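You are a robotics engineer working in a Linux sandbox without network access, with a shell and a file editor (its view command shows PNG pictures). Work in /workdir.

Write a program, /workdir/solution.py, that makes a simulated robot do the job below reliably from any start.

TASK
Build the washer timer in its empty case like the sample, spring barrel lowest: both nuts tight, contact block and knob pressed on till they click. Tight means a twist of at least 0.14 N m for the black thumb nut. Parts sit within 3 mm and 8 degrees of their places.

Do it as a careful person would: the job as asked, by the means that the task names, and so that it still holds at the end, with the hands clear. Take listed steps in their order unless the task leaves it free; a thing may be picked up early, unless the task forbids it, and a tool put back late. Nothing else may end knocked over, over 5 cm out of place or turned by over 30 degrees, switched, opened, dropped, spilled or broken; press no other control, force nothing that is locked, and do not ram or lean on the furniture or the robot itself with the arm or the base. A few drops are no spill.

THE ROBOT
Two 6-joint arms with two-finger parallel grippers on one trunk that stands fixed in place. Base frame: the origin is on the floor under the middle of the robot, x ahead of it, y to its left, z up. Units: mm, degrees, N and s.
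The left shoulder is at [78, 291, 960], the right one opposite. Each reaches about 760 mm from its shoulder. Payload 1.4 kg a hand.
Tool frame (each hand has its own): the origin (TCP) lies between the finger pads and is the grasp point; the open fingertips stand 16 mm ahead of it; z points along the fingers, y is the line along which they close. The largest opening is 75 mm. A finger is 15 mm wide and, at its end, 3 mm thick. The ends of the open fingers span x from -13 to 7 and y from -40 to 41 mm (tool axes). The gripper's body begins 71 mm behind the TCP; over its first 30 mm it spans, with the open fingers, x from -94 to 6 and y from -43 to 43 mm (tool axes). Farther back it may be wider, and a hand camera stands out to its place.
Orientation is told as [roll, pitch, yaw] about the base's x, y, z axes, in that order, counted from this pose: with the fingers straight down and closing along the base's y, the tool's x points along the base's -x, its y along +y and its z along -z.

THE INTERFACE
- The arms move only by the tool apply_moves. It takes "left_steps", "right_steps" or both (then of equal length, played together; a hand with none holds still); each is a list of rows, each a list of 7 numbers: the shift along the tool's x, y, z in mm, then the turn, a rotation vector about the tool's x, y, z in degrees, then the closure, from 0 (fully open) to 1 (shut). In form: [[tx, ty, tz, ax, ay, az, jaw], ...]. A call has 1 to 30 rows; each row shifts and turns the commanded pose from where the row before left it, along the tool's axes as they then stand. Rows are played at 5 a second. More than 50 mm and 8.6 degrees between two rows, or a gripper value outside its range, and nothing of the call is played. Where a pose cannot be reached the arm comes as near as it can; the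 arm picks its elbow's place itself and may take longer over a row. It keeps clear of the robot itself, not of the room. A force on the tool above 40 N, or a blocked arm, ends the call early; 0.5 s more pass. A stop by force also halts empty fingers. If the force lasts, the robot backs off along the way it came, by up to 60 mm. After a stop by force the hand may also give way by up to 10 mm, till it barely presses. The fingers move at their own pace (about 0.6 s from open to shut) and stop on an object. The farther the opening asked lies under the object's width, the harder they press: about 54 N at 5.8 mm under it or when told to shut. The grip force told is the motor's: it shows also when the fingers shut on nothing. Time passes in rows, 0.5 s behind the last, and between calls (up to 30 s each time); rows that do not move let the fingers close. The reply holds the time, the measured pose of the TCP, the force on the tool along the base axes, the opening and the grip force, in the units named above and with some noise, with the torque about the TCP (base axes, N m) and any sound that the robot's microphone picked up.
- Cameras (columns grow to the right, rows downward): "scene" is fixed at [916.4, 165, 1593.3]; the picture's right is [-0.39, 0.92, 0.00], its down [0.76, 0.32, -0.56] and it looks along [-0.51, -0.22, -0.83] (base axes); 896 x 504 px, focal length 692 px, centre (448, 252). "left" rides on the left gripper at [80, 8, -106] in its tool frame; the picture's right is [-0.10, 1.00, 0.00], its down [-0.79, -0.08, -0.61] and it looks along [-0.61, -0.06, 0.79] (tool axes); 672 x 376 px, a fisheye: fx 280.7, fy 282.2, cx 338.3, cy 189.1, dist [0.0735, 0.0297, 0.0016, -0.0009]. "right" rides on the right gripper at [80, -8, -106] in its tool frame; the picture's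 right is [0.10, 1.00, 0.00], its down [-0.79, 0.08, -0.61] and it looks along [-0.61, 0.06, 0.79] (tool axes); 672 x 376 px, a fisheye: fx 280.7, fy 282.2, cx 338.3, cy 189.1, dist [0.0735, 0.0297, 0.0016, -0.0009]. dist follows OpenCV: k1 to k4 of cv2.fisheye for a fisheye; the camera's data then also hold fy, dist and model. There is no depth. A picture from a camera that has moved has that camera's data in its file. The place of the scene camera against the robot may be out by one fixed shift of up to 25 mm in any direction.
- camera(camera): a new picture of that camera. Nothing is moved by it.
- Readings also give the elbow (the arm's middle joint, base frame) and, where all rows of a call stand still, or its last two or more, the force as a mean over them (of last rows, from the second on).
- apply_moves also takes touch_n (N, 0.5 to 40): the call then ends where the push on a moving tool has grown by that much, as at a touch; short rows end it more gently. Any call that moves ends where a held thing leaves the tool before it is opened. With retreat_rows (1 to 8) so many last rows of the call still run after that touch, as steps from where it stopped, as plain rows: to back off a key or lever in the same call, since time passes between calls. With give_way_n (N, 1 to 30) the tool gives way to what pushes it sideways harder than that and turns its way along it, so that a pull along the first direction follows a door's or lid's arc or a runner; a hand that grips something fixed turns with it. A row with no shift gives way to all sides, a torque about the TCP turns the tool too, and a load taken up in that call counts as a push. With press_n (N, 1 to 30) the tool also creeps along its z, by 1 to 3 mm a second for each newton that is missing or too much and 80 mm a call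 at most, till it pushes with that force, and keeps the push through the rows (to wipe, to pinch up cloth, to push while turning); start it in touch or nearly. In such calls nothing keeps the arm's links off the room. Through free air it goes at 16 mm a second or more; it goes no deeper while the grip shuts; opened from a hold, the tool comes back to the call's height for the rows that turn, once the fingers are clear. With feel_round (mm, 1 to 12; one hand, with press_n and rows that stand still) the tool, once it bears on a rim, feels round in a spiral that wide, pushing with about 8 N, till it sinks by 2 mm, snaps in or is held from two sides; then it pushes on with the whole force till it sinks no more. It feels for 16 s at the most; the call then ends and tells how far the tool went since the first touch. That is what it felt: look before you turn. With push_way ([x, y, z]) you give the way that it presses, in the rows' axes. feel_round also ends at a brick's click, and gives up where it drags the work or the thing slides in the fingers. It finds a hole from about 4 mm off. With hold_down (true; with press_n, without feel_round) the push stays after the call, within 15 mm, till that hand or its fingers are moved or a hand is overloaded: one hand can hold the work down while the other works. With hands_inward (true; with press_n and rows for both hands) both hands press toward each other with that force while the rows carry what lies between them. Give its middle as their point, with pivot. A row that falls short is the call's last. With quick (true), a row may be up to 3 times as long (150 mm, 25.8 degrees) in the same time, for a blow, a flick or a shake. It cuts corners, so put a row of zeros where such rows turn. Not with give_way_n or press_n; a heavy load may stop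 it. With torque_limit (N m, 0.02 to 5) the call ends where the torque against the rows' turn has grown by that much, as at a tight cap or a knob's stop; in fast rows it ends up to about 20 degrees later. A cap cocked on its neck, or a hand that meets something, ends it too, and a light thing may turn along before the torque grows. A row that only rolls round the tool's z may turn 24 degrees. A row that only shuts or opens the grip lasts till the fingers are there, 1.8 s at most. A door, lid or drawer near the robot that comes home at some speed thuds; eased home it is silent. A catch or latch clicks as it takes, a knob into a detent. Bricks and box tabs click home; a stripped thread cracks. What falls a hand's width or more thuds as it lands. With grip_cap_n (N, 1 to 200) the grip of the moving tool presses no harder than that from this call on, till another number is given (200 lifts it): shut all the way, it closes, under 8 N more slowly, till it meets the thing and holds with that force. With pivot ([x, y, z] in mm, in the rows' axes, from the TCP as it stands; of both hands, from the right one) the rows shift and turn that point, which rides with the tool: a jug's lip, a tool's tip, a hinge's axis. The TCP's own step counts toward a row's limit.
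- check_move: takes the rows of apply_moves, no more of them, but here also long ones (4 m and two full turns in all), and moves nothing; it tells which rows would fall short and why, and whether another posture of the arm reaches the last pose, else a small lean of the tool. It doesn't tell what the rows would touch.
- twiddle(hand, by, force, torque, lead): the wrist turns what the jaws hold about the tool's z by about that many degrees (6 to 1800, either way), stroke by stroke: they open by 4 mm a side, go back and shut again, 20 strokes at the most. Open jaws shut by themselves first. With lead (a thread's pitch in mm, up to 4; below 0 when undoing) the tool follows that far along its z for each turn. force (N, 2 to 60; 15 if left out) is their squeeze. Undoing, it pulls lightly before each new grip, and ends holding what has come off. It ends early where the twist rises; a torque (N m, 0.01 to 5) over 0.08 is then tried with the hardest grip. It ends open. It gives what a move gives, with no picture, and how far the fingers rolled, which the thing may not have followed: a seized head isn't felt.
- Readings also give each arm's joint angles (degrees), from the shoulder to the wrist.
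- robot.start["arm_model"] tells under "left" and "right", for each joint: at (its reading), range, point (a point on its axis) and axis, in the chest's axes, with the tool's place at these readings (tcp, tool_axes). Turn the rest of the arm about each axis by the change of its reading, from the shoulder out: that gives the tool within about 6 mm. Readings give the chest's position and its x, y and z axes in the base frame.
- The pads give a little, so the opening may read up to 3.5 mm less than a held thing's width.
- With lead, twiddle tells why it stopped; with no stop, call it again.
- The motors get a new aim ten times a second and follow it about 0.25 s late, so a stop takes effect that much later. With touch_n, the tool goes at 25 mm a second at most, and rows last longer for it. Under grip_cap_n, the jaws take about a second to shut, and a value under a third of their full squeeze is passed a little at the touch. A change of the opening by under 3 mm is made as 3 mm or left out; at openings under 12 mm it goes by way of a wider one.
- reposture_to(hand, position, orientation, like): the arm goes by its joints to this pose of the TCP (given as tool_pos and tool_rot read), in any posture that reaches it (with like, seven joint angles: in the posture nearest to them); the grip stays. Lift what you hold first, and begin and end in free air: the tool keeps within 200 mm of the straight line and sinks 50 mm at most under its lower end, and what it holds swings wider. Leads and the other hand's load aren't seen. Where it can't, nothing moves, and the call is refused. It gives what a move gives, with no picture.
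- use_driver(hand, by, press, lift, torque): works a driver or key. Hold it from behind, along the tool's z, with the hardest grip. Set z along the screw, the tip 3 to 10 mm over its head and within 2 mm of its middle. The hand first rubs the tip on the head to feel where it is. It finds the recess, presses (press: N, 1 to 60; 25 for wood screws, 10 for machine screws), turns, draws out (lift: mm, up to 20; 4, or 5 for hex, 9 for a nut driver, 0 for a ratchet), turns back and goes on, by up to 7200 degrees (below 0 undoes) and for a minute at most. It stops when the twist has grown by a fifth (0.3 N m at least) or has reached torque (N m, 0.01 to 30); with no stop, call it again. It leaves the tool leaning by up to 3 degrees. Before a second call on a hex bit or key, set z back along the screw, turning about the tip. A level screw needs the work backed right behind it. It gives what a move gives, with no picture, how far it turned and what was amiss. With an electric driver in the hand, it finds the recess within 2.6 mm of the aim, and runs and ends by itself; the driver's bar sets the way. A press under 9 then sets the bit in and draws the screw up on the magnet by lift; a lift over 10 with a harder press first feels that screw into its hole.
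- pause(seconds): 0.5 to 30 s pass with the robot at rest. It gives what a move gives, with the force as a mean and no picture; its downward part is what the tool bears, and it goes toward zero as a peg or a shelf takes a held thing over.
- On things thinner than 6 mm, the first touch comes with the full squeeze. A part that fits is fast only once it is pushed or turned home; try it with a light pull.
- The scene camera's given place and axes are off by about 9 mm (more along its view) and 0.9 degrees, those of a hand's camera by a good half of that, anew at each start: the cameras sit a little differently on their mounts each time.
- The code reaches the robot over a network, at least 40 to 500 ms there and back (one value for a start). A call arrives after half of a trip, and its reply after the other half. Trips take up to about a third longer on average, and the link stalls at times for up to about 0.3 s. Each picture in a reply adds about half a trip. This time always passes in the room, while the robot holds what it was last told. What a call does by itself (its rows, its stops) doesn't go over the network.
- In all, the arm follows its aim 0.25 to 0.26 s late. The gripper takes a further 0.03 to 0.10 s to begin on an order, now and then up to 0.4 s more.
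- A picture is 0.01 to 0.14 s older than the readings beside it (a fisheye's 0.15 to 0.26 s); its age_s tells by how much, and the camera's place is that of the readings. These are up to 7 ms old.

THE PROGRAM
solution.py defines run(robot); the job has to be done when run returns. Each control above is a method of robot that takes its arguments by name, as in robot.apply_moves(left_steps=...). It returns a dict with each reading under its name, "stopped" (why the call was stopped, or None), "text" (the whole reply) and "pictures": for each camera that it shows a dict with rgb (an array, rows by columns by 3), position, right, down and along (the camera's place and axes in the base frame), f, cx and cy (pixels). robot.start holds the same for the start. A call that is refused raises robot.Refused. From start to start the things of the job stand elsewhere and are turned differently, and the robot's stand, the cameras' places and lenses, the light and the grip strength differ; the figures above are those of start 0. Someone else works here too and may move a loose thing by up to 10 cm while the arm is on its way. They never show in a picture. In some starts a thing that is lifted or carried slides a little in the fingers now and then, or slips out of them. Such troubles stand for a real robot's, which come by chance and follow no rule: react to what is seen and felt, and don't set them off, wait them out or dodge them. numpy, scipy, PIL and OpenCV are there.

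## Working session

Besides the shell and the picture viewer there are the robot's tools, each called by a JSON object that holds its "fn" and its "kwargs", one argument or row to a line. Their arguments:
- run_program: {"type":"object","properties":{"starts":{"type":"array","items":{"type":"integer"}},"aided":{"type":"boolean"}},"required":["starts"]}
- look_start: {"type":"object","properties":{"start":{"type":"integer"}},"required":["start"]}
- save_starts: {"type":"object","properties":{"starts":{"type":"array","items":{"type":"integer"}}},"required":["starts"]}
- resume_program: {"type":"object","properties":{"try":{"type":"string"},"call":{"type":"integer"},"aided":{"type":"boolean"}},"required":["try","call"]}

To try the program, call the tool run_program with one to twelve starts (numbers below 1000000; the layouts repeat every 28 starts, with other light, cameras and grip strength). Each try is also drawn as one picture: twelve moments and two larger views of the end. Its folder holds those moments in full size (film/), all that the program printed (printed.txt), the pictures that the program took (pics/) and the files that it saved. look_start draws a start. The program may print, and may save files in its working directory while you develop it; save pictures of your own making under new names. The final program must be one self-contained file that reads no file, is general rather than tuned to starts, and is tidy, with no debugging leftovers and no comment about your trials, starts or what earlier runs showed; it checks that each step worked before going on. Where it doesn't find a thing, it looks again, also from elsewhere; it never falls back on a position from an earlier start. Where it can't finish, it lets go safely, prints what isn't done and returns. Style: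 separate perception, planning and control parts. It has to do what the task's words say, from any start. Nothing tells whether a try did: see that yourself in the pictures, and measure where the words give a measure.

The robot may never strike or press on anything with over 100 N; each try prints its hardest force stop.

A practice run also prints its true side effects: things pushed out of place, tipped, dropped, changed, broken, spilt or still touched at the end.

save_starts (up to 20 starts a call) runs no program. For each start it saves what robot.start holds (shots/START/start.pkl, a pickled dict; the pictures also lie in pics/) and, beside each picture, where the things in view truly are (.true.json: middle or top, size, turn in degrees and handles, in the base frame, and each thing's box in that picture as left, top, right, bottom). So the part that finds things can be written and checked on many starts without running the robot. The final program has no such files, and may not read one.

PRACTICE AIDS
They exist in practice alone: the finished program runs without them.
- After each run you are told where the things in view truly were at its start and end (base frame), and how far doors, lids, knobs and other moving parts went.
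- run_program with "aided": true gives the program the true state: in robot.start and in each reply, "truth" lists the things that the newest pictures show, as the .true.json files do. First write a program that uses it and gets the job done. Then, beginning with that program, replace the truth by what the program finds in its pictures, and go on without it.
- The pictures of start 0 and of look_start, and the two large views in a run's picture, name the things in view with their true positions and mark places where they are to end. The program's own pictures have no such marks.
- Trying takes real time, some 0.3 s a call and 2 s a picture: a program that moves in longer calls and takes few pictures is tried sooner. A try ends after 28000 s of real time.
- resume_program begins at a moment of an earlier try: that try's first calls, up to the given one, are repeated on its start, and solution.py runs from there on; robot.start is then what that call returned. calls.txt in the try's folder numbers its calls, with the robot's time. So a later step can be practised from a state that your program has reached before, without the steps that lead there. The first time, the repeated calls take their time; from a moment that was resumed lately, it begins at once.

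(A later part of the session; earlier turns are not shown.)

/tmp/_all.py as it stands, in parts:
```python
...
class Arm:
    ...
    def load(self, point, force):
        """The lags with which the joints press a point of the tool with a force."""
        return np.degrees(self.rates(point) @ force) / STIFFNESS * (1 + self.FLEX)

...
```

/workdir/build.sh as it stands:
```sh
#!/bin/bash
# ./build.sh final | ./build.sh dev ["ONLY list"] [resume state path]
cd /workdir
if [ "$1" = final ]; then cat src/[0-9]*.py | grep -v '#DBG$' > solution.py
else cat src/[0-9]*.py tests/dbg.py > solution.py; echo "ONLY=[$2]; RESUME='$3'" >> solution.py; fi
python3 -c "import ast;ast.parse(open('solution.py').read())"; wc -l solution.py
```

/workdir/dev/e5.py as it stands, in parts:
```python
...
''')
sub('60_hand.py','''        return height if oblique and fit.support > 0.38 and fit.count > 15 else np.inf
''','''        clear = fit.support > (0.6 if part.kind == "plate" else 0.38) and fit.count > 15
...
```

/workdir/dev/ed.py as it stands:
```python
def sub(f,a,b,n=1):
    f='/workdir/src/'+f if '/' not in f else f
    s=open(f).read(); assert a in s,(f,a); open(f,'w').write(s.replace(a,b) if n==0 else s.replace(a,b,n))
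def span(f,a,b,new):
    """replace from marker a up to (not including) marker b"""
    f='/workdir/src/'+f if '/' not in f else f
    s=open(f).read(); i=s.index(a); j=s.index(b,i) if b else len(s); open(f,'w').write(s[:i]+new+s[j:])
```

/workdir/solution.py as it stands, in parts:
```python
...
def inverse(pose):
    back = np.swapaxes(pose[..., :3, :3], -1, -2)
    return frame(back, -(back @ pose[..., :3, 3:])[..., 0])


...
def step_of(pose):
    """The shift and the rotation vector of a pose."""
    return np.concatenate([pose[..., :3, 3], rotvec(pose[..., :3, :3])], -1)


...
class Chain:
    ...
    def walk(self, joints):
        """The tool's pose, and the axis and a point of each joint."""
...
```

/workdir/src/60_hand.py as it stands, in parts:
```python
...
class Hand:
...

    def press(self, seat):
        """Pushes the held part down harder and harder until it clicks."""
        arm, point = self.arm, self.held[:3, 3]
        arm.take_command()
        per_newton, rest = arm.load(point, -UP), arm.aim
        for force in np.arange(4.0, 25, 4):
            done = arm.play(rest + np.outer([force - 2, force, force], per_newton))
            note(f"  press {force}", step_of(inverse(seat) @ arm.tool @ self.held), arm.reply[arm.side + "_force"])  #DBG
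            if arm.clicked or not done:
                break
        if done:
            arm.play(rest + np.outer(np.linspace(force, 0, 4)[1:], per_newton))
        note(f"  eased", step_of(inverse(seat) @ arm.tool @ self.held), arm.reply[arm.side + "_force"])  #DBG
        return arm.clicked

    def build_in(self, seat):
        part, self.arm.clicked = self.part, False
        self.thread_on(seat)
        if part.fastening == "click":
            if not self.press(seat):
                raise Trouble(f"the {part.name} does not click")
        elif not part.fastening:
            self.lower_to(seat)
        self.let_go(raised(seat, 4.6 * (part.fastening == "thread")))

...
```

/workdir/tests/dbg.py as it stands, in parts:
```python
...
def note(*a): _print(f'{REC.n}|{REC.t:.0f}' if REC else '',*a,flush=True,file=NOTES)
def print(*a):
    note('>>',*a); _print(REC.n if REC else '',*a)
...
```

{"fn": "resume_program", "kwargs": {
  "try": "040_start209",
  "call": 245,
  "aided": true
}}

```text
start 209: the program ran to its end; ended at 905 s after 81 calls; force stops 0; side effects: none; picture: runs/041_start209/film.png
truly, at the start (base frame, mm): spring barrel middle [291.0, 323.0, 743.0], turned -121.0 degrees; white gear middle [461.0, 29.0, 745.0], turned 143.0 degrees; yellow gear middle [298.0, 235.0, 744.0], turned -16.0 degrees; blue gear middle [355.0, 359.0, 742.0], turned 119.0 degrees; brass gear middle [440.0, 208.0, 743.0], turned 29.0 degrees; switch cam middle [471.0, 127.0, 742.0], turned -46.0 degrees; timer top plate middle [616.0, -140.0, 750.0], turned -45.0 degrees; contact block middle [418.0, 108.0, 744.0], turned -67.0 degrees; black thumb nut middle [364.0, 82.0, 744.0], turned -141.0 degrees; black thumb nut middle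 [512.0, -93.0, 744.0], turned 85.0 degrees; timer knob middle [497.0, 167.0, 747.0], turned 51.0 degrees; fan cord middle [572.0, 379.0, 742.0]; soldering gun plug middle [207.0, 597.0, 773.0], turned -54.0 degrees; fan plug middle [514.0, 578.0, 769.0], turned -55.0 degrees; block battery middle [663.0, 197.0, 744.0], turned 125.0 degrees; power strip switch middle [233.0, 615.0, 765.0], turned to 12.0 degrees (shut -12.0, open 12.0)
truly, at the end (base frame, mm): spring barrel middle [537.0, 88.0, 761.0], turned 159.0 degrees; white gear middle [585.0, 52.0, 762.0], turned 132.0 degrees; yellow gear middle [562.0, 56.0, 767.0], turned -85.0 degrees; blue gear middle [566.0, 81.0, 772.0], turned 64.0 degrees; brass gear middle [537.0, 87.0, 775.0], turned 19.0 degrees; switch cam middle [537.0, 87.0, 784.0], turned -37.0 degrees; timer top plate middle [608.0, -73.0, 747.0], turned -41.0 degrees; contact block middle [513.0, 63.0, 768.0], turned 136.0 degrees; black thumb nut middle [364.0, 82.0, 744.0], turned -141.0 degrees; black thumb nut middle [512.0, -93.0, 744.0], turned 85.0 degrees; timer knob middle [497.0, 167.0, 747.0], turned 51.0 degrees; soldering gun plug middle [207.0, 597.0, 773.0], turned -54.0 degrees; power strip switch middle [233.0, 615.0, 765.0], turned to 12.0 degrees (shut -12.0, open 12.0); soldering gun cord middle [247.0, 642.0, 758.0]; power strip middle [271.0, 644.0, 748.0], turned -54.0 degrees; block battery middle [706.0, 155.0, 744.0], turned 145.0 degrees
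truly, parts that move: power strip switch turns from -12 (shut) to 12 (open) degrees: 12 at the start, 12 to 12 on the way, 12 at the end
270 the right arm did not get where it was sent
Traceback (most recent call last):
  File "solution.py", line 2791, in run
    _run(REC)
    ~~~~^^^^^
  File "solution.py", line 2724, in run
    job.build()
    ~~~~~~~~~^^
  File "solution.py", line 2717, in build
    part.done = self.persist(14, self.advance, part, [])
                ~~~~~~~~~~~~^^^^^^^^^^^^^^^^^^^^^^^^^^^^
  File "solution.py", line 2534, in persist
    if step(*arguments):
       ~~~~^^^^^^^^^^^^
  File "solution.py", line 2701, in advance
    self.move_on(part, failed)
    ~~~~~~~~~~~~^^^^^^^^^^^^^^
  File "solution.py", line 2670, in move_on
    self.make_move(part, move, failed)
    ~~~~~~~~~~~~~~^^^^^^^^^^^^^^^^^^^^
  File "solution.py", line 2643, in make_move
    hand.take(part, move)
    ~~~~~~~~~^^^^^^^^^^^^
  File "solution.py", line 2296, in take
    pose = self.approach(part, transfer.start, tool, opening)
  File "solution.py", line 2277, in approach
    self.travel(tool, least=50)
    ~~~~~~~~~~~^^^^^^^^^^^^^^^^
  File "solution.py", line 2104, in travel
    self.arm.swing(self.arm.model.joints_for(raised(clear, max(rise(goal), rise(clear), least))), rise)
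    ~~~~~~~~~~~~~~^^^^^^^^^^^^^^^^^^^^^^^^^^^^^^^^^^^^^^^^^^^^^^^^^^^^^^^^^^^^^^^^^^^^^^^^^^^^^^^^^^^^^
  File "solution.py", line 1953, in swing
    self.follow(np.vstack([path, joints]))
    ~~~~~~~~~~~^^^^^^^^^^^^^^^^^^^^^^^^^^^
  File "solution.py", line 1908, in follow
    done = self.play([*aims, aims[-1]], **options)
  File "solution.py", line 1870, in play
    return all(self.send(self._rows(batch), batch[-1], **options) for batch in batches)
  File "solution.py", line 1870, in <genexpr>
    return all(self.send(self._rows(batch), batch[-1], **options) for batch in batches)
               ~~~~~~~~~^^^^^^^^^^^^^^^^^^^^^^^^^^^^^^^^^^^^^^^^^
  File "solution.py", line 1861, in send
    reply = self._ask("apply_moves", **{f"{self.side}_steps": rows}, **options)
  File "solution.py", line 1842, in _ask
    return getattr(self.robot, control)(**arguments)
           ~~~~~~~~~~~~~~~~~~~~~~~~~~~~^^^^^^^^^^^^^
  File "solution.py", line 2740, in call
    if time.time()-T0>LIMIT: raise RuntimeError('dev time limit')
                             ^^^^^^^^^^^^^^^^^^^^^^^^^^^^^^^^^^^^
RuntimeError: dev time limit
```

```bash
cd /workdir; cut -c1-220 runs/041_start209/notes.txt
```

```text
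211|0 checkpoint top plate
216|640      cam 0.74/895 s1 [0.1 0.2 -0.9]
218|644      cam 0.65/723 s1 [0.4 -0.5 0.2]
220|649      cam 0.76/715 s0 [0.2 0.2 0.1]
222|653      cam 0.73/622 s0 [0.1 0.0 -0.1]
224|660      cam 0.66/692 s1 [-0.0 0.1 -0.1]
228|676      cam 0.66/1027 s2 [-0.9 0.8 -0.2]
230|680      cam 0.63/884 s4 [-1.0 0.3 0.8]
230|680 survey top p? thumb[-147.0 -88.0 0.0]0.56 thumb[-127.0 140.0 0.0]0.43 knob[27.0 107.0 0.0]0.43
234|725      cam 0.68/778 s1 [0.6 -0.7 -0.3]
236|729      cam 0.67/549 s0 [0.4 -0.3 -0.1]
238|734      cam 0.73/195 s1 [0.4 -0.0 0.2]
240|738      cam rejected 0.00/0 s0 [0.0 0.0 0.0]
242|744      cam 0.71/898 s0 [0.3 -0.1 -0.3]
246|760      cam 0.73/917 s2 [0.6 -0.6 -1.0]
248|764      cam 0.73/864 s3 [-0.2 -0.2 0.8]
248|764 survey top p[-62.0 -146.0 6.0]0.50 thumb[-146.0 -87.0 0.0]0.62 thumb[-127.0 141.0 0.0]0.53 knob[29.0 107.0 0.0]0.57
248|764 == top plate right 3 [-62.2 -146.1 5.7] 20/-86 [-90.0 230.0 0.0] 20/10 12.0
250|798      cam 0.75/632 s8 [-3.0 0.9 -0.7]
252|804      cam 0.69/693 s7 [-2.4 1.0 -0.3]
252|804    fit 0.90/185 sink 1.0 [0.3 0.0 0.0] [-61.9 -146.1 5.8] lean 23 ray -0.64
252|804    fit 0.90/185 sink 0.4 [0.3 0.0 0.0] [-61.9 -146.1 5.8] lean 23 ray -0.64
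254|810      cam 0.75/617 s0 [-0.0 -0.3 -0.2]
256|813      cam 0.72/608 s1 [0.0 -0.3 0.5]
256|813    fit 0.85/317 sink 0.3 [-1.3 -1.7 0.0] [-62.4 -147.8 5.8] lean 22 ray -0.52
257|817   deepen 4.2
258|818   deepen 4.2
260|820      cam 0.72/560 s12 [0.4 -0.5 0.4]
260|820    fit 0.87/311 sink 0.3 [-1.0 0.3 0.4] [-62.7 -147.5 6.1] lean 22 ray -0.48
260|820   at grip: ahead -1.0 aside -2.3 deep -3.7 open 72
263|826      cam 0.74/602 s43 [-1.7 0.8 -1.1]
263|826    fit 0.83/316 sink 0.3 [2.1 -2.0 1.2] [-62.0 -148.1 5.4] lean 22 ray -0.53
264|829   deepen 2.8
265|831   deepen 2.8
267|832      cam 0.72/552 s35 [1.4 -0.2 0.6]
267|832    fit 0.85/310 sink 0.3 [-2.3 0.2 0.3] [-62.7 -147.5 6.1] lean 22 ray -0.47
267|832   at grip: ahead -0.4 aside 0.1 deep -2.3 open 72
269|839   shut 38.6 57.3
270|841   !! stopped in row 7 (right hand): the held thing left the tool; the commanded pose is now the measured one
270|841   short [-0.1 0.0 0.0 0.1 -0.0 -0.0]
270|841 >> the right arm did not get where it was sent
278|864      cam 0.70/831 s1 [-0.3 0.4 0.0]
280|869      cam 0.53/369 s0 [0.0 -0.1 0.2]
282|873      cam 0.54/79 s0 [0.2 0.1 0.2]
284|877      cam rejected 0.31/45 s0 [0.0 0.0 0.0]
286|884      cam 0.67/852 s0 [0.3 -0.1 -0.0]
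290|900      cam 0.66/982 s1 [0.5 -0.1 -0.6]
292|904      cam 0.67/983 s3 [0.8 -0.2 0.5]
292|904 survey top p[-63.0 -141.0 6.0]0.45 thumb[-127.0 141.0 0.0]0.56 thumb[-147.0 -87.0 0.0]0.54 knob[27.0 107.0 0.0]0.46
292|904 == top plate right 3 [-62.7 -141.2 5.9] -10/94 [-140.0 20.0 0.0] -10/90 12.0
292|904 END pics 28
```

```bash
cd /workdir/dev; cat show.py | head -40; ls ../runs/041_start209/film ../runs/041_start209/pics | head -60
```

```text
"""python3 show.py run n1 n2 ... [--part k] [--half 70] [--scale 4]: overlay of the models on the logged pictures"""
exec(open('/workdir/dev/lib.py').read())
import argparse
ap=argparse.ArgumentParser(); ap.add_argument('run'); ap.add_argument('n',type=int,nargs='+'); ap.add_argument('--part',type=int,default=None)
ap.add_argument('--half',type=int,default=70); ap.add_argument('--scale',type=float,default=3); ap.add_argument('--cols',type=int,default=3); ap.add_argument('--full',action='store_true'); ap.add_argument('--plain',action='store_true')
a=ap.parse_args()
run=glob.glob(f'/workdir/runs/{a.run}*')[0].split('/')[-1]
L=load(run); P=timer_parts(); ims=[]
for n in a.n:
    s=L['shots'][n]; name,kw,r,ps=L['log'][s['at']]
    pic=picture_of(list(ps.values())[0]); pic.pose=s['pose']
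    tool=pic.pose@inverse(s['mount'])
    poses=list(s['parts'])
    if s['index'] is not None: poses[s['index']]=tool@s['held']
    k=a.part if a.part is not None else s['index']
    bodies=FURNITURE+[(p.solid,q) for p,q in zip(P,poses) if q is not None]
    c=pic.pixels(moved(poses[k],P[k].solid.middle)) if k is not None else pic.pixels(moved(tool,FINGERTIP))
    box=None if a.full else (c[0]-a.half,c[1]-a.half,c[0]+a.half,c[1]+a.half)
    pic.hide_hand(s['mount'],s['opening'])
    im=draw(pic,[],a.scale,box)
    if not a.plain:
        o=outline_of(pic,(CASE,BENCH),HERE,bodies); im=draw(pic,pic.pixels(o.points),a.scale,box,im,(0,255,255))
        for p,q in zip(P,poses):
            if q is not None:
                o=outline_of(pic,[p.solid],q,HOUSINGS+bodies,tops_only=True)
                if len(o.points): im=draw(pic,pic.pixels(moved(q,o.points)),a.scale,box,im,(255,0,0))
    ims.append(label(im,n))
sheet(ims,a.cols)
../runs/041_start209/film:
00_0s.png
01_27s.png
02_67s.png
03_94s.png
04_159s.png
05_205s.png
06_290s.png
07_363s.png
08_448s.png
09_553s.png
10_804s.png
11_905s.png

../runs/041_start209/pics:
293_left.json
293_left.png
295_left.json
295_left.png
297_left.json
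297_left.png
299_left.json
299_left.png
302_left.json
302_left.png
306_right.json
306_right.png
308_right.json
308_right.png
313_left.json
313_left.png
315_left.json
315_left.png
317_left.json
317_left.png
319_left.json
319_left.png
321_left.json
321_left.png
326_right.json
326_right.png
328_right.json
328_right.png
330_right.json
330_right.png
333_right.json
333_right.png
335_right.json
335_right.png
337_right.json
337_right.png
341_right.json
341_right.png
344_right.json
344_right.png
348_right.json
348_right.png
360_left.json
360_left.png
362_left.json
```

```bash
cd /workdir; grep -n "def plan_laying_flat" -A45 src/35_planning.py; grep -n "def sight_propped" -B32 -A48 src/25_finding.py; grep -n "def survey" -B5 -A75 src/25_finding.py
```

```text
244:def plan_laying_flat(part, models, relief, shunned=()):
245-    """A transfer that takes the top plate where it lies propped and lays it on the mat; None if there is none."""
246-    square = np.concatenate([upright((0, y, 0), heading) @ pinches(0, TILTS[::2])
247-                             for heading in (-90, 90) for y in range(-60, 61, 10)])
248-    width, ends, transfers = part.widths[0], resting_places(part, relief), []
249-    for side, model in models.items():
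250-        for roll in range(-30, 31, 6):
251-            grips = frame(turn((0, roll, 0))) @ raised(square, 1 - width / 2 * np.sin(np.radians(abs(roll))))
252-            tools = part.pose @ grips
253-            taking = pose_costs(model, tools, width + FINGER_ROOM, relief) + shunning(shunned, side, tools)
254-            taking += (roll / 15) ** 2 + (tools[:, 2, 1] / 0.2) ** 2 + (grips[:, 1, 3] / 50) ** 2
255-            for k in np.argsort(taking)[:min(np.isfinite(taking).sum(), 8)]:
256-                putting = pose_costs(model, ends @ square[k], width + FINGER_ROOM, relief)
257-                transfers += [Transfer(side, grips[k], width, FINGER_ROOM, part.pose, end, False, taking[k] + cost)
258-                              for end, cost in zip(ends, putting)]
259-    return cheapest(transfers)
260-
261-
262-@dataclass
263-class Pull:
264-    """One arm hooks a part from behind with its fingers a little open and draws it over the mat."""
265-    side: str
266-    opening: float
267-    hook: np.ndarray        # the tool behind the part
268-    way: np.ndarray         # the shift of the part
269-    cost: float             # with the transfer that follows
270-
271-
272-HOOK_GAP = 6.0
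273-FLIPPING_COST = 30.0    # a part that is drawn over the edge of the mat may flip
274-
275-
276-def hooks(part, bearing, opening):
277-    """Tool poses in which the backs of the fingers can draw a part along a bearing, and how awkward each is."""
278-    grid = np.meshgrid(np.arange(15.0, 51, 5), np.arange(-20.0, 21, 10), np.arange(-16.0, 17, 8), (-0.5, 0, 0.5))
279-    tilt, skew, roll, aside = (values.ravel() for values in grid)
280-    corners = moved(part.pose, part.corners)
281-    tip = np.array([*corners.mean(0)[:2], 0.7 * corners[:, 2].min() + 0.3 * corners[:, 2].max()])
282-    facing = about_z(bearing + 180 + skew)
283-    forward, across = facing[:, :, 0], facing[:, :, 1]
284-    beyond = ((forward + np.outer(np.tan(np.radians(tilt)), UP)) @ (corners - tip).T).max(1)
285-    axes = facing @ turn(np.outer(roll, (1, 0, 0))) @ tool_axes(tilt, 0.0)
286-    tips = tip + beyond[:, None] * forward + opening * aside[:, None] * across
287-    return frame(axes, tips - axes @ FINGERTIP), (skew / 20) ** 2 + (roll / 12) ** 2 + 16 * np.abs(aside)
288-
289-
264-    for point in points:
265-        if all(length(point - place) > 12 for place in places):
266-            places.append(point)
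267-    for pose in upright(np.reshape(places, (-1, 3))):
268-        weights = np.array([clarity(picture, part, pose, others) for picture in pictures])
269-        clearest = [k for k in np.argsort(-weights)[:2] if weights[k] > 0.1]
270-        for sightings in zip(*(sight_stances(pictures[k], part, pose, others) for k in clearest)):
271-            rated.append((np.average([score for score, _ in sightings], weights=weights[clearest]), sightings[0][1]))
272-    return rated
273-
274-
275-def plate_scores(picture, look, poses):
276-    """How well the top plate shows at each pose; look holds the picture's edge field and its colour match."""
277-    corners = np.array([(20, 71, 4), (-20, 71, 4), (-20, -71, 4), (20, -71, 4)])
278-    rim = np.linspace(corners, np.roll(corners, 1, 0), 16, axis=1).reshape(-1, 3)
279-    face = ground_grid((-13, -60), (14, 61), 13, 4.0).reshape(-1, 3)
280-    sides = picture.pixels(moved(poses, rim)).reshape(len(poses), 4, -1, 2)
281-    ways = (unit(np.diff(sides, axis=2)) @ (1, 1j)).reshape(len(poses), -1)
282-    pixels = (sides[:, :, 1:] + sides[:, :, :-1]).reshape(len(poses), -1, 2) / 2
283-    edges = (sample(look, pixels)[..., :2] @ (1, 1j) * ways ** 2).real * picture.shows(pixels)
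284-    return edges.mean(1) * sample(look, picture.pixels(moved(poses, face)))[..., 2].mean(1)
285-
286-
287-def is_borne(pose, others):
288-    """Tells whether the top plate could rest on the other things at a pose."""
289-    points = moved(pose, ground_grid((-18, -69), (19, 70), 3).reshape(-1, 3))
290-    reach = cast(others, 1e6 * UP, unit(points - 1e6 * UP))[0]
291-    gaps = points[:, 2] - np.maximum(1e6 - reach, TABLE)
292-    heights = points[gaps < 5, 2] - pose[2, 3]
293-    return gaps.min() > -9 and lean_of(pose) < 60 and (heights > -1).any() and (heights < 1).any()
294-
295-
296:def sight_propped(pictures, part, others):
297-    """(score, pose) of the top plate wherever the pictures together show it, at any height and lean."""
298-    looks = [np.dstack([edge_field(picture.image), shade_match(picture.image, "clear")]) for picture in pictures]
299-    looks = {blur: [cv2.GaussianBlur(look, (0, 0), blur) for look in looks] for blur in (4, 2, 1)}
300-    random = np.random.default_rng(0)
301-
302-    def witnesses(pose):
303-        weights = np.sqrt([clarity(picture, part, pose, ()) for picture in pictures])
304-        clearest = np.argsort(-weights)[:3]
305-        return clearest, weights[clearest] / (weights[clearest].sum() + 0.3)
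306-
307-    def improved(pose, share, blur, count):
308-        poses = pose @ nudge(np.vstack([np.zeros(6), share * random.normal(size=(count, 6)) * (6, 10, 6, 5, 22, 5)]))
309-        scores = sum(weight * plate_scores(pictures[k], looks[blur][k], poses) for k, weight in zip(*witnesses(pose)))
310-        return scores.max(), poses[scores.argmax()]
311-
312-    level = turned(raised(HERE, 10), np.r_[0:180:6])
313-    found = [seen for picture in pictures for seen in sight_part(picture, part, level, WORKPLACE, FURNITURE, count=5)]
314-    for steps in (((1, 4, 400), (0.5, 2, 300)), ((0.7, 2, 1500), (0.35, 2, 800), (0.2, 1, 800), (0.1, 1, 500))):
315-        for step in steps:
316-            found = [improved(pose, *step) for _, pose in found]
317-        found = sorted(found, key=lambda sighting: -sighting[0])[:14]
318-    rated = []
319-    for score, pose in found:
320-        if is_borne(pose, others):
321-            clearest, weights = witnesses(pose)
322-            pose = right_way_round(pictures[clearest[0]], part, pose)
323-            supports = [outline_match(pictures[k], part, pose, others) for k in clearest]
324-            rated.append((score * np.average(supports, weights=weights + 1e-6), pose))
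325-    return rated
326-
327-
328-WORKPLACE = np.array([(-200.0, -300.0), (130.0, 470.0)])
329-IN_CASE = np.array([(-40.0, -60.0), (40.0, 60.0)])
330-ON_PLATE = np.array([(-20.0, -71.0), (20.0, 71.0)])
331-LEAST_SCORE, SURE_SCORE = 0.15, 0.35
332-
333-
334-def around(point, reach):
335-    return np.array([point[:2] - reach, point[:2] + reach])
336-
337-
338-def turned(pose, yaws):
339-    """The pose, turned about the vertical through its origin."""
340-    return frame(about_z(yaws) @ pose[:3, :3], pose[:3, 3])
341-
342-
343-def is_propped(part, pose):
344-    return part.kind == "plate" and part.is_toppled(pose)
456-    def is_taken(self, part, pose):
457-        """Tells whether another part is known to be where this one would be at a pose."""
458-        return any(length(moved(other.pose, other.solid.middle) - moved(pose, part.solid.middle)) < 19
459-                   for other in self.parts if other is not part and other.pose is not None)
460-
461:    def survey(self, pictures, wanted):
462-        """Looks for all loose parts afresh, and for the wanted one also in odd places.
463-
464-        Parts that the pictures do not show keep their places.
465-        """
466-        before = {part: part.pose for part in self.parts if not part.mounted}
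467-        for part in before:
468-            part.pose = None
469-        self._assign(pictures, list(before), anywhere=False)
470-        for part, pose in before.items():
471-            if part.pose is None and pose is not None and not self.is_taken(part, pose):
472-                part.pose = pose
473-        if wanted.pose is None:
474-            self._assign(pictures, [wanted], anywhere=True)
475-
476-    def _assign(self, pictures, parts, anywhere):
477-        """Gives the parts the best sightings that no other part has a better claim to."""
478-        sightings = [(score, pose, part) for part in parts for stances, area in hiding_places(part, anywhere)
479-                     for score, pose in sight_part_in_all(pictures, part, stances, area, self.bodies())]
480-        for part in parts if anywhere else ():
481-            sight = sight_propped if part.kind == "plate" else sight_toppled
482-            sightings += [(score, pose, part) for score, pose in sight(pictures, part, self.bodies())]
483-        for score, pose, part in sorted(sightings, key=lambda sighting: -sighting[0]):
484-            middle = moved(pose, part.solid.middle)
485-            claimed = self.is_taken(part, pose)
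486-            claimed |= part.fastening == "thread" and length(middle[:2] - part.seat[:2, 3]) < 6
487-            claimed |= part.kind == "plate" and length(middle - (*SAMPLE_AT, POST_TOP)) < 40
488-            refuted = score < SURE_SCORE and any(name == part.name and length(place - middle) < 12
489-                                                 for name, place in self.false_leads)
490-            off_trestle = part.kind == "plate" and length(pose[:2, 3] - PLATE_AT[:2]) > 45
491-            least = LEAST_SCORE * (1.5 if off_trestle else 1.3 if part.is_toppled(pose) else 1)
492-            if score > least and part.pose is None and not claimed and not refuted:
493-                part.pose = settled(part, pose)
494-                part.score = score  #DBG
495-
496-
```

```bash
cd /workdir/dev; python3 show.py 041_start209 252 260 267 --part 7 --full --scale 1 --cols 2; cd ..; python3 - <<'E'
import pickle
L=pickle.load(open('/workdir/runs/041_start209/log.pkl','rb'))
for i,(name,kw,r,ps) in enumerate(L['log'][55:62],55+212):
    print(i,name,{k:(v if 'steps' not in k else len(v)) for k,v in kw.items()},r.get('right_width'),r.get('right_force'),r.get('right_tool_pos'),r.get('stopped'))
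E
```

```text
267 camera {'camera': 'right'} None None None None
268 apply_moves {'right_steps': 1, 'grip_cap_n': 10} 38.9 [-2.5, -1.7, 4.9] [582.5, -54.9, 754.4] None
269 apply_moves {'right_steps': 1, 'grip_cap_n': 200} 38.6 [-0.5, -0.8, 5.6] [582.2, -55.1, 754.5] None
270 apply_moves {'right_steps': 7} 0.0 [1.2, 0.0, -1.3] [583.0, -55.3, 797.3] stopped in row 7 (right hand): the held thing left the tool; the commanded pose is now the measured one
271 apply_moves {'right_steps': 1} 69.3 [0.5, -0.2, 0.5] [582.9, -55.7, 796.8] None
272 reposture_to {'hand': 'right', 'position': [583.948195697908, -54.96806772076286, 800.1643302409208], 'orientation': [14.07147461784357, -19.428129317475086, -48.32174758657543], 'like': [25.07431038456084, 65.91277326615699, 0.0, 44.955382955815715, 49.56284636316535, 103.86896062034484, 68.56967675054953]} 69.3 [0.1, 0.3, 0.2] [582.9, -55.6, 796.9] None
273 apply_moves {'right_steps': 7} 69.3 [-1.0, -1.5, -0.4] [582.9, -54.6, 836.6] None
```

View /workdir/v/a.png

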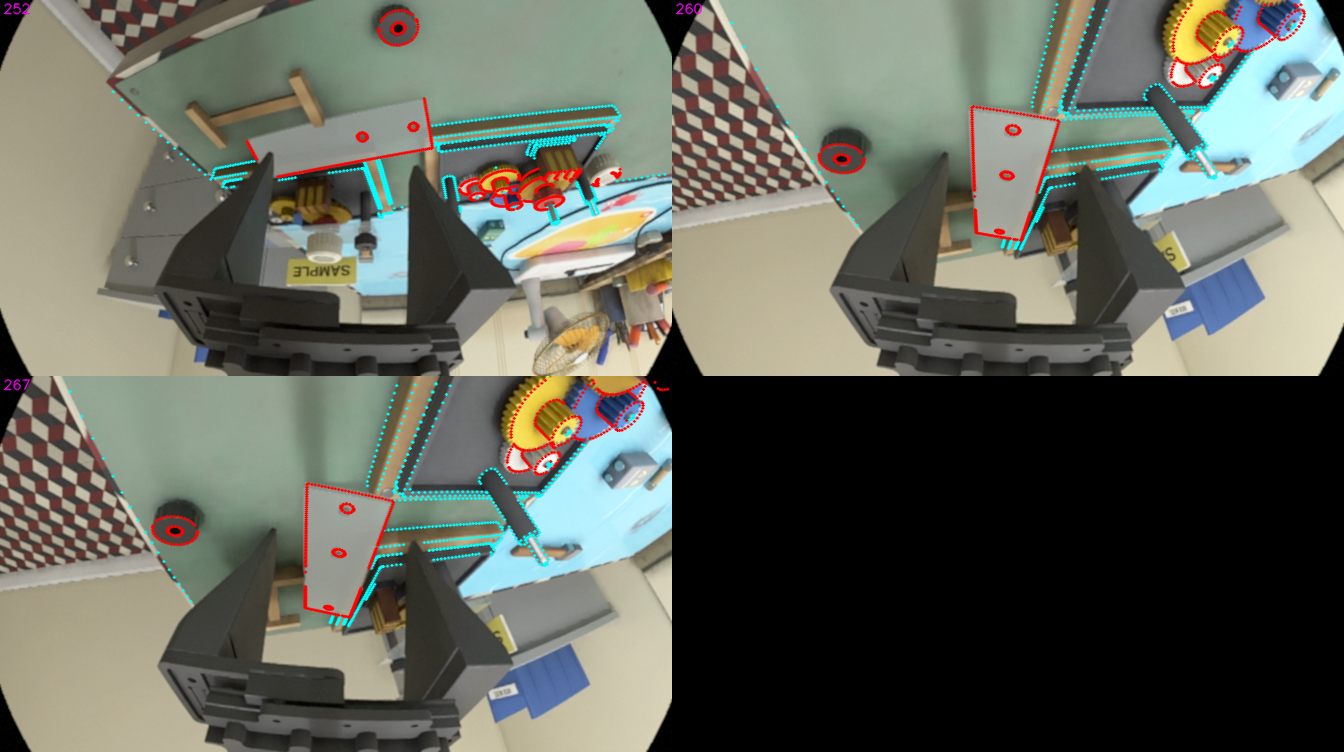

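```bash
cd /workdir; mkdir -p bak/src_n; cp src/* bak/src_n/; ./build.sh final; awk 'length>120{print FILENAME": "FNR": "length}' solution.py; grep -n "note(\|DBG\|open(\|pickle\|truth\|checkpoint\|ONLY" solution.py; python3 - <<'E'
import ast,re,collections
src=open('/workdir/solution.py').read(); t=ast.parse(src)
names=collections.Counter(re.findall(r'[A-Za-z_][A-Za-z_0-9]*',src))
for n in ast.walk(t):
    if isinstance(n,(ast.FunctionDef,ast.ClassDef)) and names[n.name]<2 and not n.name.startswith('__'): print('unused def',n.name)
    if isinstance(n,ast.Assign):
        for x in n.targets:
            for y in ast.walk(x):
                if isinstance(y,ast.Name) and names[y.id]<2: print('unused name',y.id,n.lineno)
                if isinstance(y,ast.Attribute) and names[y.attr]<2: print('unused attr',y.attr,n.lineno)
    if isinstance(n,(ast.Import,ast.ImportFrom)):
        for a in n.names:
            if names[(a.asname or a.name).split('.')[0]]<2: print('unused import',a.name)
# locals that are stored but never read, and globals that are read but never defined
import builtins
glob={n.name for n in t.body if isinstance(n,(ast.FunctionDef,ast.ClassDef))}|{y.id for n in t.body if isinstance(n,ast.Assign) for x in n.targets for y in ast.walk(x) if isinstance(y,ast.Name)}|{(a.asname or a.name) for n in t.body if isinstance(n,(ast.Import,ast.ImportFrom)) for a in n.names}
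def funcs(body):
    for n in body:
        if isinstance(n,ast.FunctionDef): yield n
        elif isinstance(n,ast.ClassDef): yield from funcs(n.body)
for f in funcs(t.body):
    st={y.id for y in ast.walk(f) if isinstance(y,ast.Name) and isinstance(y.ctx,ast.Store)}
    args={y.arg for y in ast.walk(f) if isinstance(y,ast.arg)}|{y.name for y in ast.walk(f) if isinstance(y,(ast.FunctionDef,ast.ExceptHandler)) and y.name}
    ld={y.id for y in ast.walk(f) if isinstance(y,ast.Name) and isinstance(y.ctx,ast.Load)}
    for x in st-ld-{'_'}: print('never read',f.name,x)
    for x in ld-st-args-glob-set(dir(builtins)): print('undefined',f.name,x)
    for x in {y.arg for y in f.args.args}-ld-{'self','cls'}: print('unused arg',f.name,x)
E
sed -n 1,45p solution.py; cat src/50_arm.py
```

```text
2695 solution.py
unused attr read_joints 1812
unused arg press seat
"""Builds the washer timer in its empty case.

Lengths are in mm, angles in degrees. Poses are 4x4 matrices in the case frame: its origin lies on
the mat under the middle of the empty case, x points away from the contact block's side, y from the
sample to the empty case, z up.
"""
import re
from dataclasses import dataclass, field

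import cv2
import numpy as np
from scipy.spatial.transform import Rotation


# ======================================================================================
# Geometry
# ======================================================================================

UP = np.array([0.0, 0.0, 1.0])


def turn(vector):
    """Rotation matrices of rotation vectors."""
    vector = np.asarray(vector, float)
    flat = Rotation.from_rotvec(np.radians(vector.reshape(-1, 3))).as_matrix()
    return flat.reshape(vector.shape[:-1] + (3, 3))


def rotvec(axes):
    """Rotation vectors of rotation matrices."""
    flat = Rotation.from_matrix(axes.reshape(-1, 3, 3)).as_rotvec(degrees=True)
    return flat.reshape(axes.shape[:-1])


def frame(axes=np.eye(3), origin=(0, 0, 0)):
    origin = np.asarray(origin, float)
    pose = np.zeros(np.broadcast_shapes(axes.shape[:-2], origin.shape[:-1]) + (4, 4))
    pose[..., :3, :3] = axes
    pose[..., :3, 3] = origin
    pose[..., 3, 3] = 1
    return pose


def inverse(pose):
    back = np.swapaxes(pose[..., :3, :3], -1, -2)
# ======================================================================================
# Control: one arm with its gripper and camera
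# ======================================================================================

class Trouble(Exception):
    """A step did not go as planned."""


def read_pose(reply, side):
    axes = Rotation.from_euler("xyz", reply[f"{side}_tool_rot"], degrees=True).as_matrix()
    return frame(axes @ FINGERS_DOWN, reply[f"{side}_tool_pos"])


class Arm:
    """Moves an arm through the friction of its joints.

    A joint trails its aim by a lag that depends on the way it runs and on its load. The aims are set that
    much ahead, and the lags are learnt from where the joints come to rest.
    """
    LAG = np.array([0.6, 0.15, 0.62, 0.74, 0.85, 0.82])
    LAG_PER_LOAD = np.array([0, 1.1, 0.37, 1.7, 0, 0])
    SAG_PER_LOAD = np.array([0, 0.2, 0.15, 0, 0, 0])
    FLEX = np.array([0.08, 0.07, 0.04, 0.15, 0.08, 0.13])     # reading ahead of the link, per degree of lag
    PLAY = np.array([0.17, 0, 0, 0, 0.08, 0])                 # the same, by backlash

    def __init__(self, robot, side):
        start = robot.start
        self.robot, self.side = robot, side
        self.chain = Chain(start["arm_model"][side], np.round(start["chest position"], -1))
        self.model = None
        self.told_mount = inverse(read_pose(start, side)) @ Picture(start["pictures"][side]).told
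        self.mount = self.told_mount
        self.lag = np.array([-self.LAG, self.LAG])
        self.closure = 0.0
        self.aim = None
        self.clicked = False    # the last sound of a push fit was that of going home
        self._read(start)

    # -- readings

    def _set_joints(self, read):
        lag = np.zeros(6) if self.aim is None else self.aim - read
        self.read_joints = read
        self.joints = read - self.FLEX * lag - self.PLAY * np.tanh(lag / 0.12)

    def _read(self, reply):
        self._set_joints(self.chain.solve(read_pose(reply, self.side)))
        self.reply, self.opening = reply, reply[f"{self.side}_width"]
        for sound in re.findall(r"\b(snap|click|pop)", reply["text"].partition("heard:")[2].partition("\n")[0]):
            self.clicked = sound != "pop"

    @property
    def tool(self):
        return self.model.tool(self.joints)

    def slack(self):
        """By how many millimetres more the tool's height is unsure; a stretched elbow does not keep to its aim."""
        return float(np.clip(38 - self.joints[ELBOW], 0, 12))

    def miss(self, goal, point=FINGERTIP):
        """From a point of the tool to where it would be at the goal."""
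        return moved(goal, point) - moved(self.tool, point)

    # -- commands

    def _ask(self, control, **arguments):
        try:
            return getattr(self.robot, control)(**arguments)
        except self.robot.Refused as refusal:
            raise Trouble(f"the {self.side} arm refuses: {refusal}") from refusal

    def _rows(self, aims):
        poses = self.chain.pose(np.vstack([self.aim, aims]))
        return step_of(inverse(poses[:-1]) @ poses[1:])

    def _cut(self, aims, longest):
        """The aims with more put in between wherever a row would be too long."""
        for _ in range(4):
            rows = self._rows(aims)
            cuts = 1 + (np.maximum(length(rows[:, :3]) / 48, length(rows[:, 3:]) / 8.3) / longest).astype(int)
            aims = np.vstack([np.linspace(a, b, n + 1)[1:] for a, b, n in zip([self.aim, *aims], aims, cuts)])
        return aims

    def send(self, steps, aim, **options):
        """Plays steps of the commanded pose, which end at the aim (None if that is not known)."""
        rows = [[*map(float, step), self.closure] for step in steps]
        reply = self._ask("apply_moves", **{f"{self.side}_steps": rows}, **options)
        self.aim = None if reply["stopped"] or "out of reach" in reply["text"] else aim
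        self._read(reply)
        return self.aim is not None

    def play(self, aims, **options):
        """Commands a list of joint aims; tells whether all were played."""
        aims = self._cut(np.array(aims), 3 if options.get("quick") else 1)
        batches = (aims[k:k + 30] for k in range(0, len(aims), 30))
        return all(self.send(self._rows(batch), batch[-1], **options) for batch in batches)

    def lags(self, joints):
        """The lags of the joints in a posture, as they run backwards and as they run forwards."""
        load = self.chain.loads(joints)
        return self.lag + self.SAG_PER_LOAD * load + np.outer((-1, 1), self.LAG_PER_LOAD * np.abs(load))

    def take_command(self):
        """Sets the aim to where the arm stands, if it is not known."""
        if self.aim is None:
            aim = self.joints + self.lags(self.joints).mean(0)
            pose = self.chain.pose(aim)
            angles = Rotation.from_matrix(pose[:3, :3] @ FINGERS_DOWN).as_euler("xyz", degrees=True)
            reply = self._ask("reposture_to", hand=self.side, position=pose[:3, 3].tolist(),
                              orientation=angles.tolist(), like=np.insert(aim, 2, 0).tolist())
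            self.aim = aim
            self._read(reply)

    def aims_for(self, path):
        """The aims that run the joints along a path, and the way in which each joint runs last."""
        self.take_command()
        aims, before, way = [], self.joints, np.zeros(6)
        lag = np.clip(self.aim - self.joints, *self.lags(self.joints))
        for joints in path:
            running = np.abs(joints - before) > 0.03
            way = np.where(running, np.sign(joints - before), way)
            lag = np.where(running, np.where(way < 0, *self.lags(joints)), lag)
            if not aims and np.abs(before + lag - self.aim).max() > 0.3:
                aims.append(before + lag)
            aims.append(joints + lag)
            before = np.where(running, joints, before)
        return np.array(aims), way

    def follow(self, path, free=True, **options):
        """Runs the joints along a path; free says that nothing should be in the way."""
        path = np.clip(path, *(self.chain.limits + (2.5, -2.5)).T)
        for _ in range(3):
            start, (aims, way) = self.joints, self.aims_for(path)
            done = self.play([*aims, aims[-1]], **options)
            short = path[-1] - self.joints
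            if not free:
                return done
            if self.slack():
                short -= short[ELBOW] * UNFOLDING
                way *= ~PITCHING
            if done and np.abs(short).max() < 2.5:
                lesson = np.clip(short, -0.6, 0.6) * (way * (path[-1] - start) > 0.6)
                self.lag += lesson * np.where([way < 0, way > 0], 0.4, 0.1)
                return True
            note("  short", short)  #DBG
            self.aim = None
            if self.reply["stopped"]:
                break
            path = path[length(path - self.joints).argmin():]
        raise Trouble(f"the {self.side} arm did not get where it was sent")

    def line(self, goal, pace):
        """Joints along the straight way to a tool pose, slowing down towards its end."""
        step = step_of(inverse(self.tool) @ goal)
        count = int(np.ceil(max(length(step[:3]), 4 * length(step[3:])) / pace)) + 1
        share = 1 - np.linspace(1, 0, count + 1)[1:] ** 1.4
        return self.model.joints_for(between(self.tool, goal, share))

    def glide(self, goal, pace=12.0, **options):
        return self.follow(self.line(goal, pace), **options)

    def lift(self, height, **options):
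        """Goes straight up with the three joints that cannot sway the hand sideways."""
        path = self.line(raised(self.tool, height), pace=15)
        self.follow(np.where(PITCHING, path, self.joints), **options)

    def swing(self, joints, rise=None):
        """Goes to a posture through free air; rise tells for tool poses how much higher they have to be."""
        count = int(np.ceil(np.abs(joints - self.joints).max() / 5.5)) + 2
        share = (1 - np.cos(np.linspace(0, np.pi, count + 1)[1:, None])) / 2
        path = self.joints + share * (joints - self.joints)
        if rise is not None:
            apart = np.abs(np.arange(count) - np.arange(count)[:, None])
            spare = np.minimum(5 * np.minimum(apart[:, :1] + 1, apart[:, -1:]), 15)     # it cuts corners at speed
            for _ in range(3):
                tools = raised(self.model.tool(path), -spare)
                lever = length((tools[:, :3, 3] - self.model.shoulder_at)[:, :2])
                path[:, SHOULDER] -= np.degrees((rise(tools) - 15 * np.maximum(apart - 1, 0)).max(1) / lever)
        self.follow(np.vstack([path, joints]))

    def rates(self, point):
        """How a point of the tool moves per degree of each joint, one row a joint."""
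        poses = self.model.tool(self.joints + np.vstack([np.zeros(6), 0.01 * np.eye(6)]))
        places = moved(poses, [point])[:, 0]
        return (places[1:] - places[0]) / 0.01

    def downward(self):
        """The steps of the joints that lower the tool by a millimetre."""
        here, lower = self.model.joints_for(raised(self.tool, np.array([[0], [-1]])))
        return (lower - here) * PITCHING

    def deepen(self, depth):
        """Goes on downwards from the last aim."""
        self.take_command()
        self.play(self.aim + np.outer([depth / 2, depth, depth], self.downward()))

    def settle(self, point, height):
        """Goes on downwards where a point of the tool has stopped short of a height."""
        for _ in range(2):
            over = moved(self.tool, point)[2] - height
            if over > 1.2:
                note(f"  deepen {over:.1f}")  #DBG
                self.deepen(min(over + 0.5, 6))

    def dip(self, point, target, depth, may_roll=False):
        """Brings a point of the tool to a target close by and then straight down.

        The base joint is too coarse for this, so the wrist makes the sideways step.
        """
        rates, miss = self.rates(point), target - moved(self.tool, point)
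        axes = self.chain.walk(self.joints)[1] @ self.model.stand[:3, :3].T
        across = axes[SHOULDER]
        used = [1, 2, 3]
        if may_roll and abs(rates[5] @ across) > max(0.35, abs(miss @ across) / 5):
            used.append(5)
        elif abs(miss @ across) > 0.5:
            used.append(4)
        over, down = np.zeros(6), self.downward()
        over[used] = (*miss, 0) @ np.linalg.pinv(np.c_[rates, axes @ across][used])
        path = [over * (share, share, share, share, 1, 1) for share in (0.3, 0.7)]
        path += [over + down * step for step in np.linspace(0, depth, 2 + int(depth / 2.5))]
        self.follow(self.joints + path, free=False)

    def load(self, point, force):
        """The lags with which the joints press a point of the tool with a force."""
        return np.degrees(self.rates(point) @ force) / STIFFNESS * (1 + self.FLEX)

    def choose_opening(self, opening):
        """Sets the opening that the fingers take during the next move."""
        self.closure = float(np.clip(1 - opening / FULL_OPENING, 0, 1))

    def set_opening(self, opening, **options):
        self.choose_opening(opening)
        self.send(np.zeros((1, 6)), self.aim, **options)

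    # -- the camera

    def snap(self):
        """A picture of the hand's camera."""
        picture = Picture(self.robot.camera(camera=self.side)["pictures"][self.side])
        self._set_joints(self.chain.solve(picture.told @ inverse(self.told_mount)))
        picture.joints, picture.opening = self.joints, self.opening
        return picture

    def pose_picture(self, picture):
        picture.pose = self.model.tool(picture.joints) @ self.mount
        picture.hidden[:] = 0
        picture.hide_hand(self.mount, picture.opening)

    def camera_doubt(self, joints):
        to_camera = adjoint(inverse(self.mount))
        return to_camera @ self.model.doubt_at(joints) @ to_camera.T

    def learn(self, picture, fit, jolt=0.0):
        to_camera = adjoint(inverse(self.mount))
        information = to_camera.T @ fit.information @ to_camera
        self.model.learn(picture.joints, fit.pose @ inverse(self.mount), information, jolt)
        picture.pose = self.model.tool(picture.joints) @ self.mount
```

```bash
cd /workdir/dev; grep -n "read_joints" ../src/*.py ../tests/dbg.py; python3 - <<'E'
from ed import *
sub('50_arm.py',"        self.read_joints = read\n","")
sub('60_hand.py',"    def press(self, seat):","    def press(self):")
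sub('60_hand.py',"if not self.press(seat):","if not self.press():")
sub('60_hand.py','''note(f"  press {force}", step_of(inverse(seat) @''','''note(f"  press {force}", step_of(inverse(self.part.seat) @''')
sub('60_hand.py','''note(f"  eased", step_of(inverse(seat) @''','''note(f"  eased", step_of(inverse(self.part.seat) @''')
E
cd ..; ./build.sh final; grep -n "read_joints\|def press\|self.press" solution.py; python3 -c "
import solution; print('ok')"; rm -rf __pycache__; cp src/* bak/src_n/; cp solution.py bak/final_n.py
```

```text
../src/50_arm.py:43:        self.read_joints = read
2694 solution.py
2385:    def press(self):
2402:            if not self.press():
ok
```

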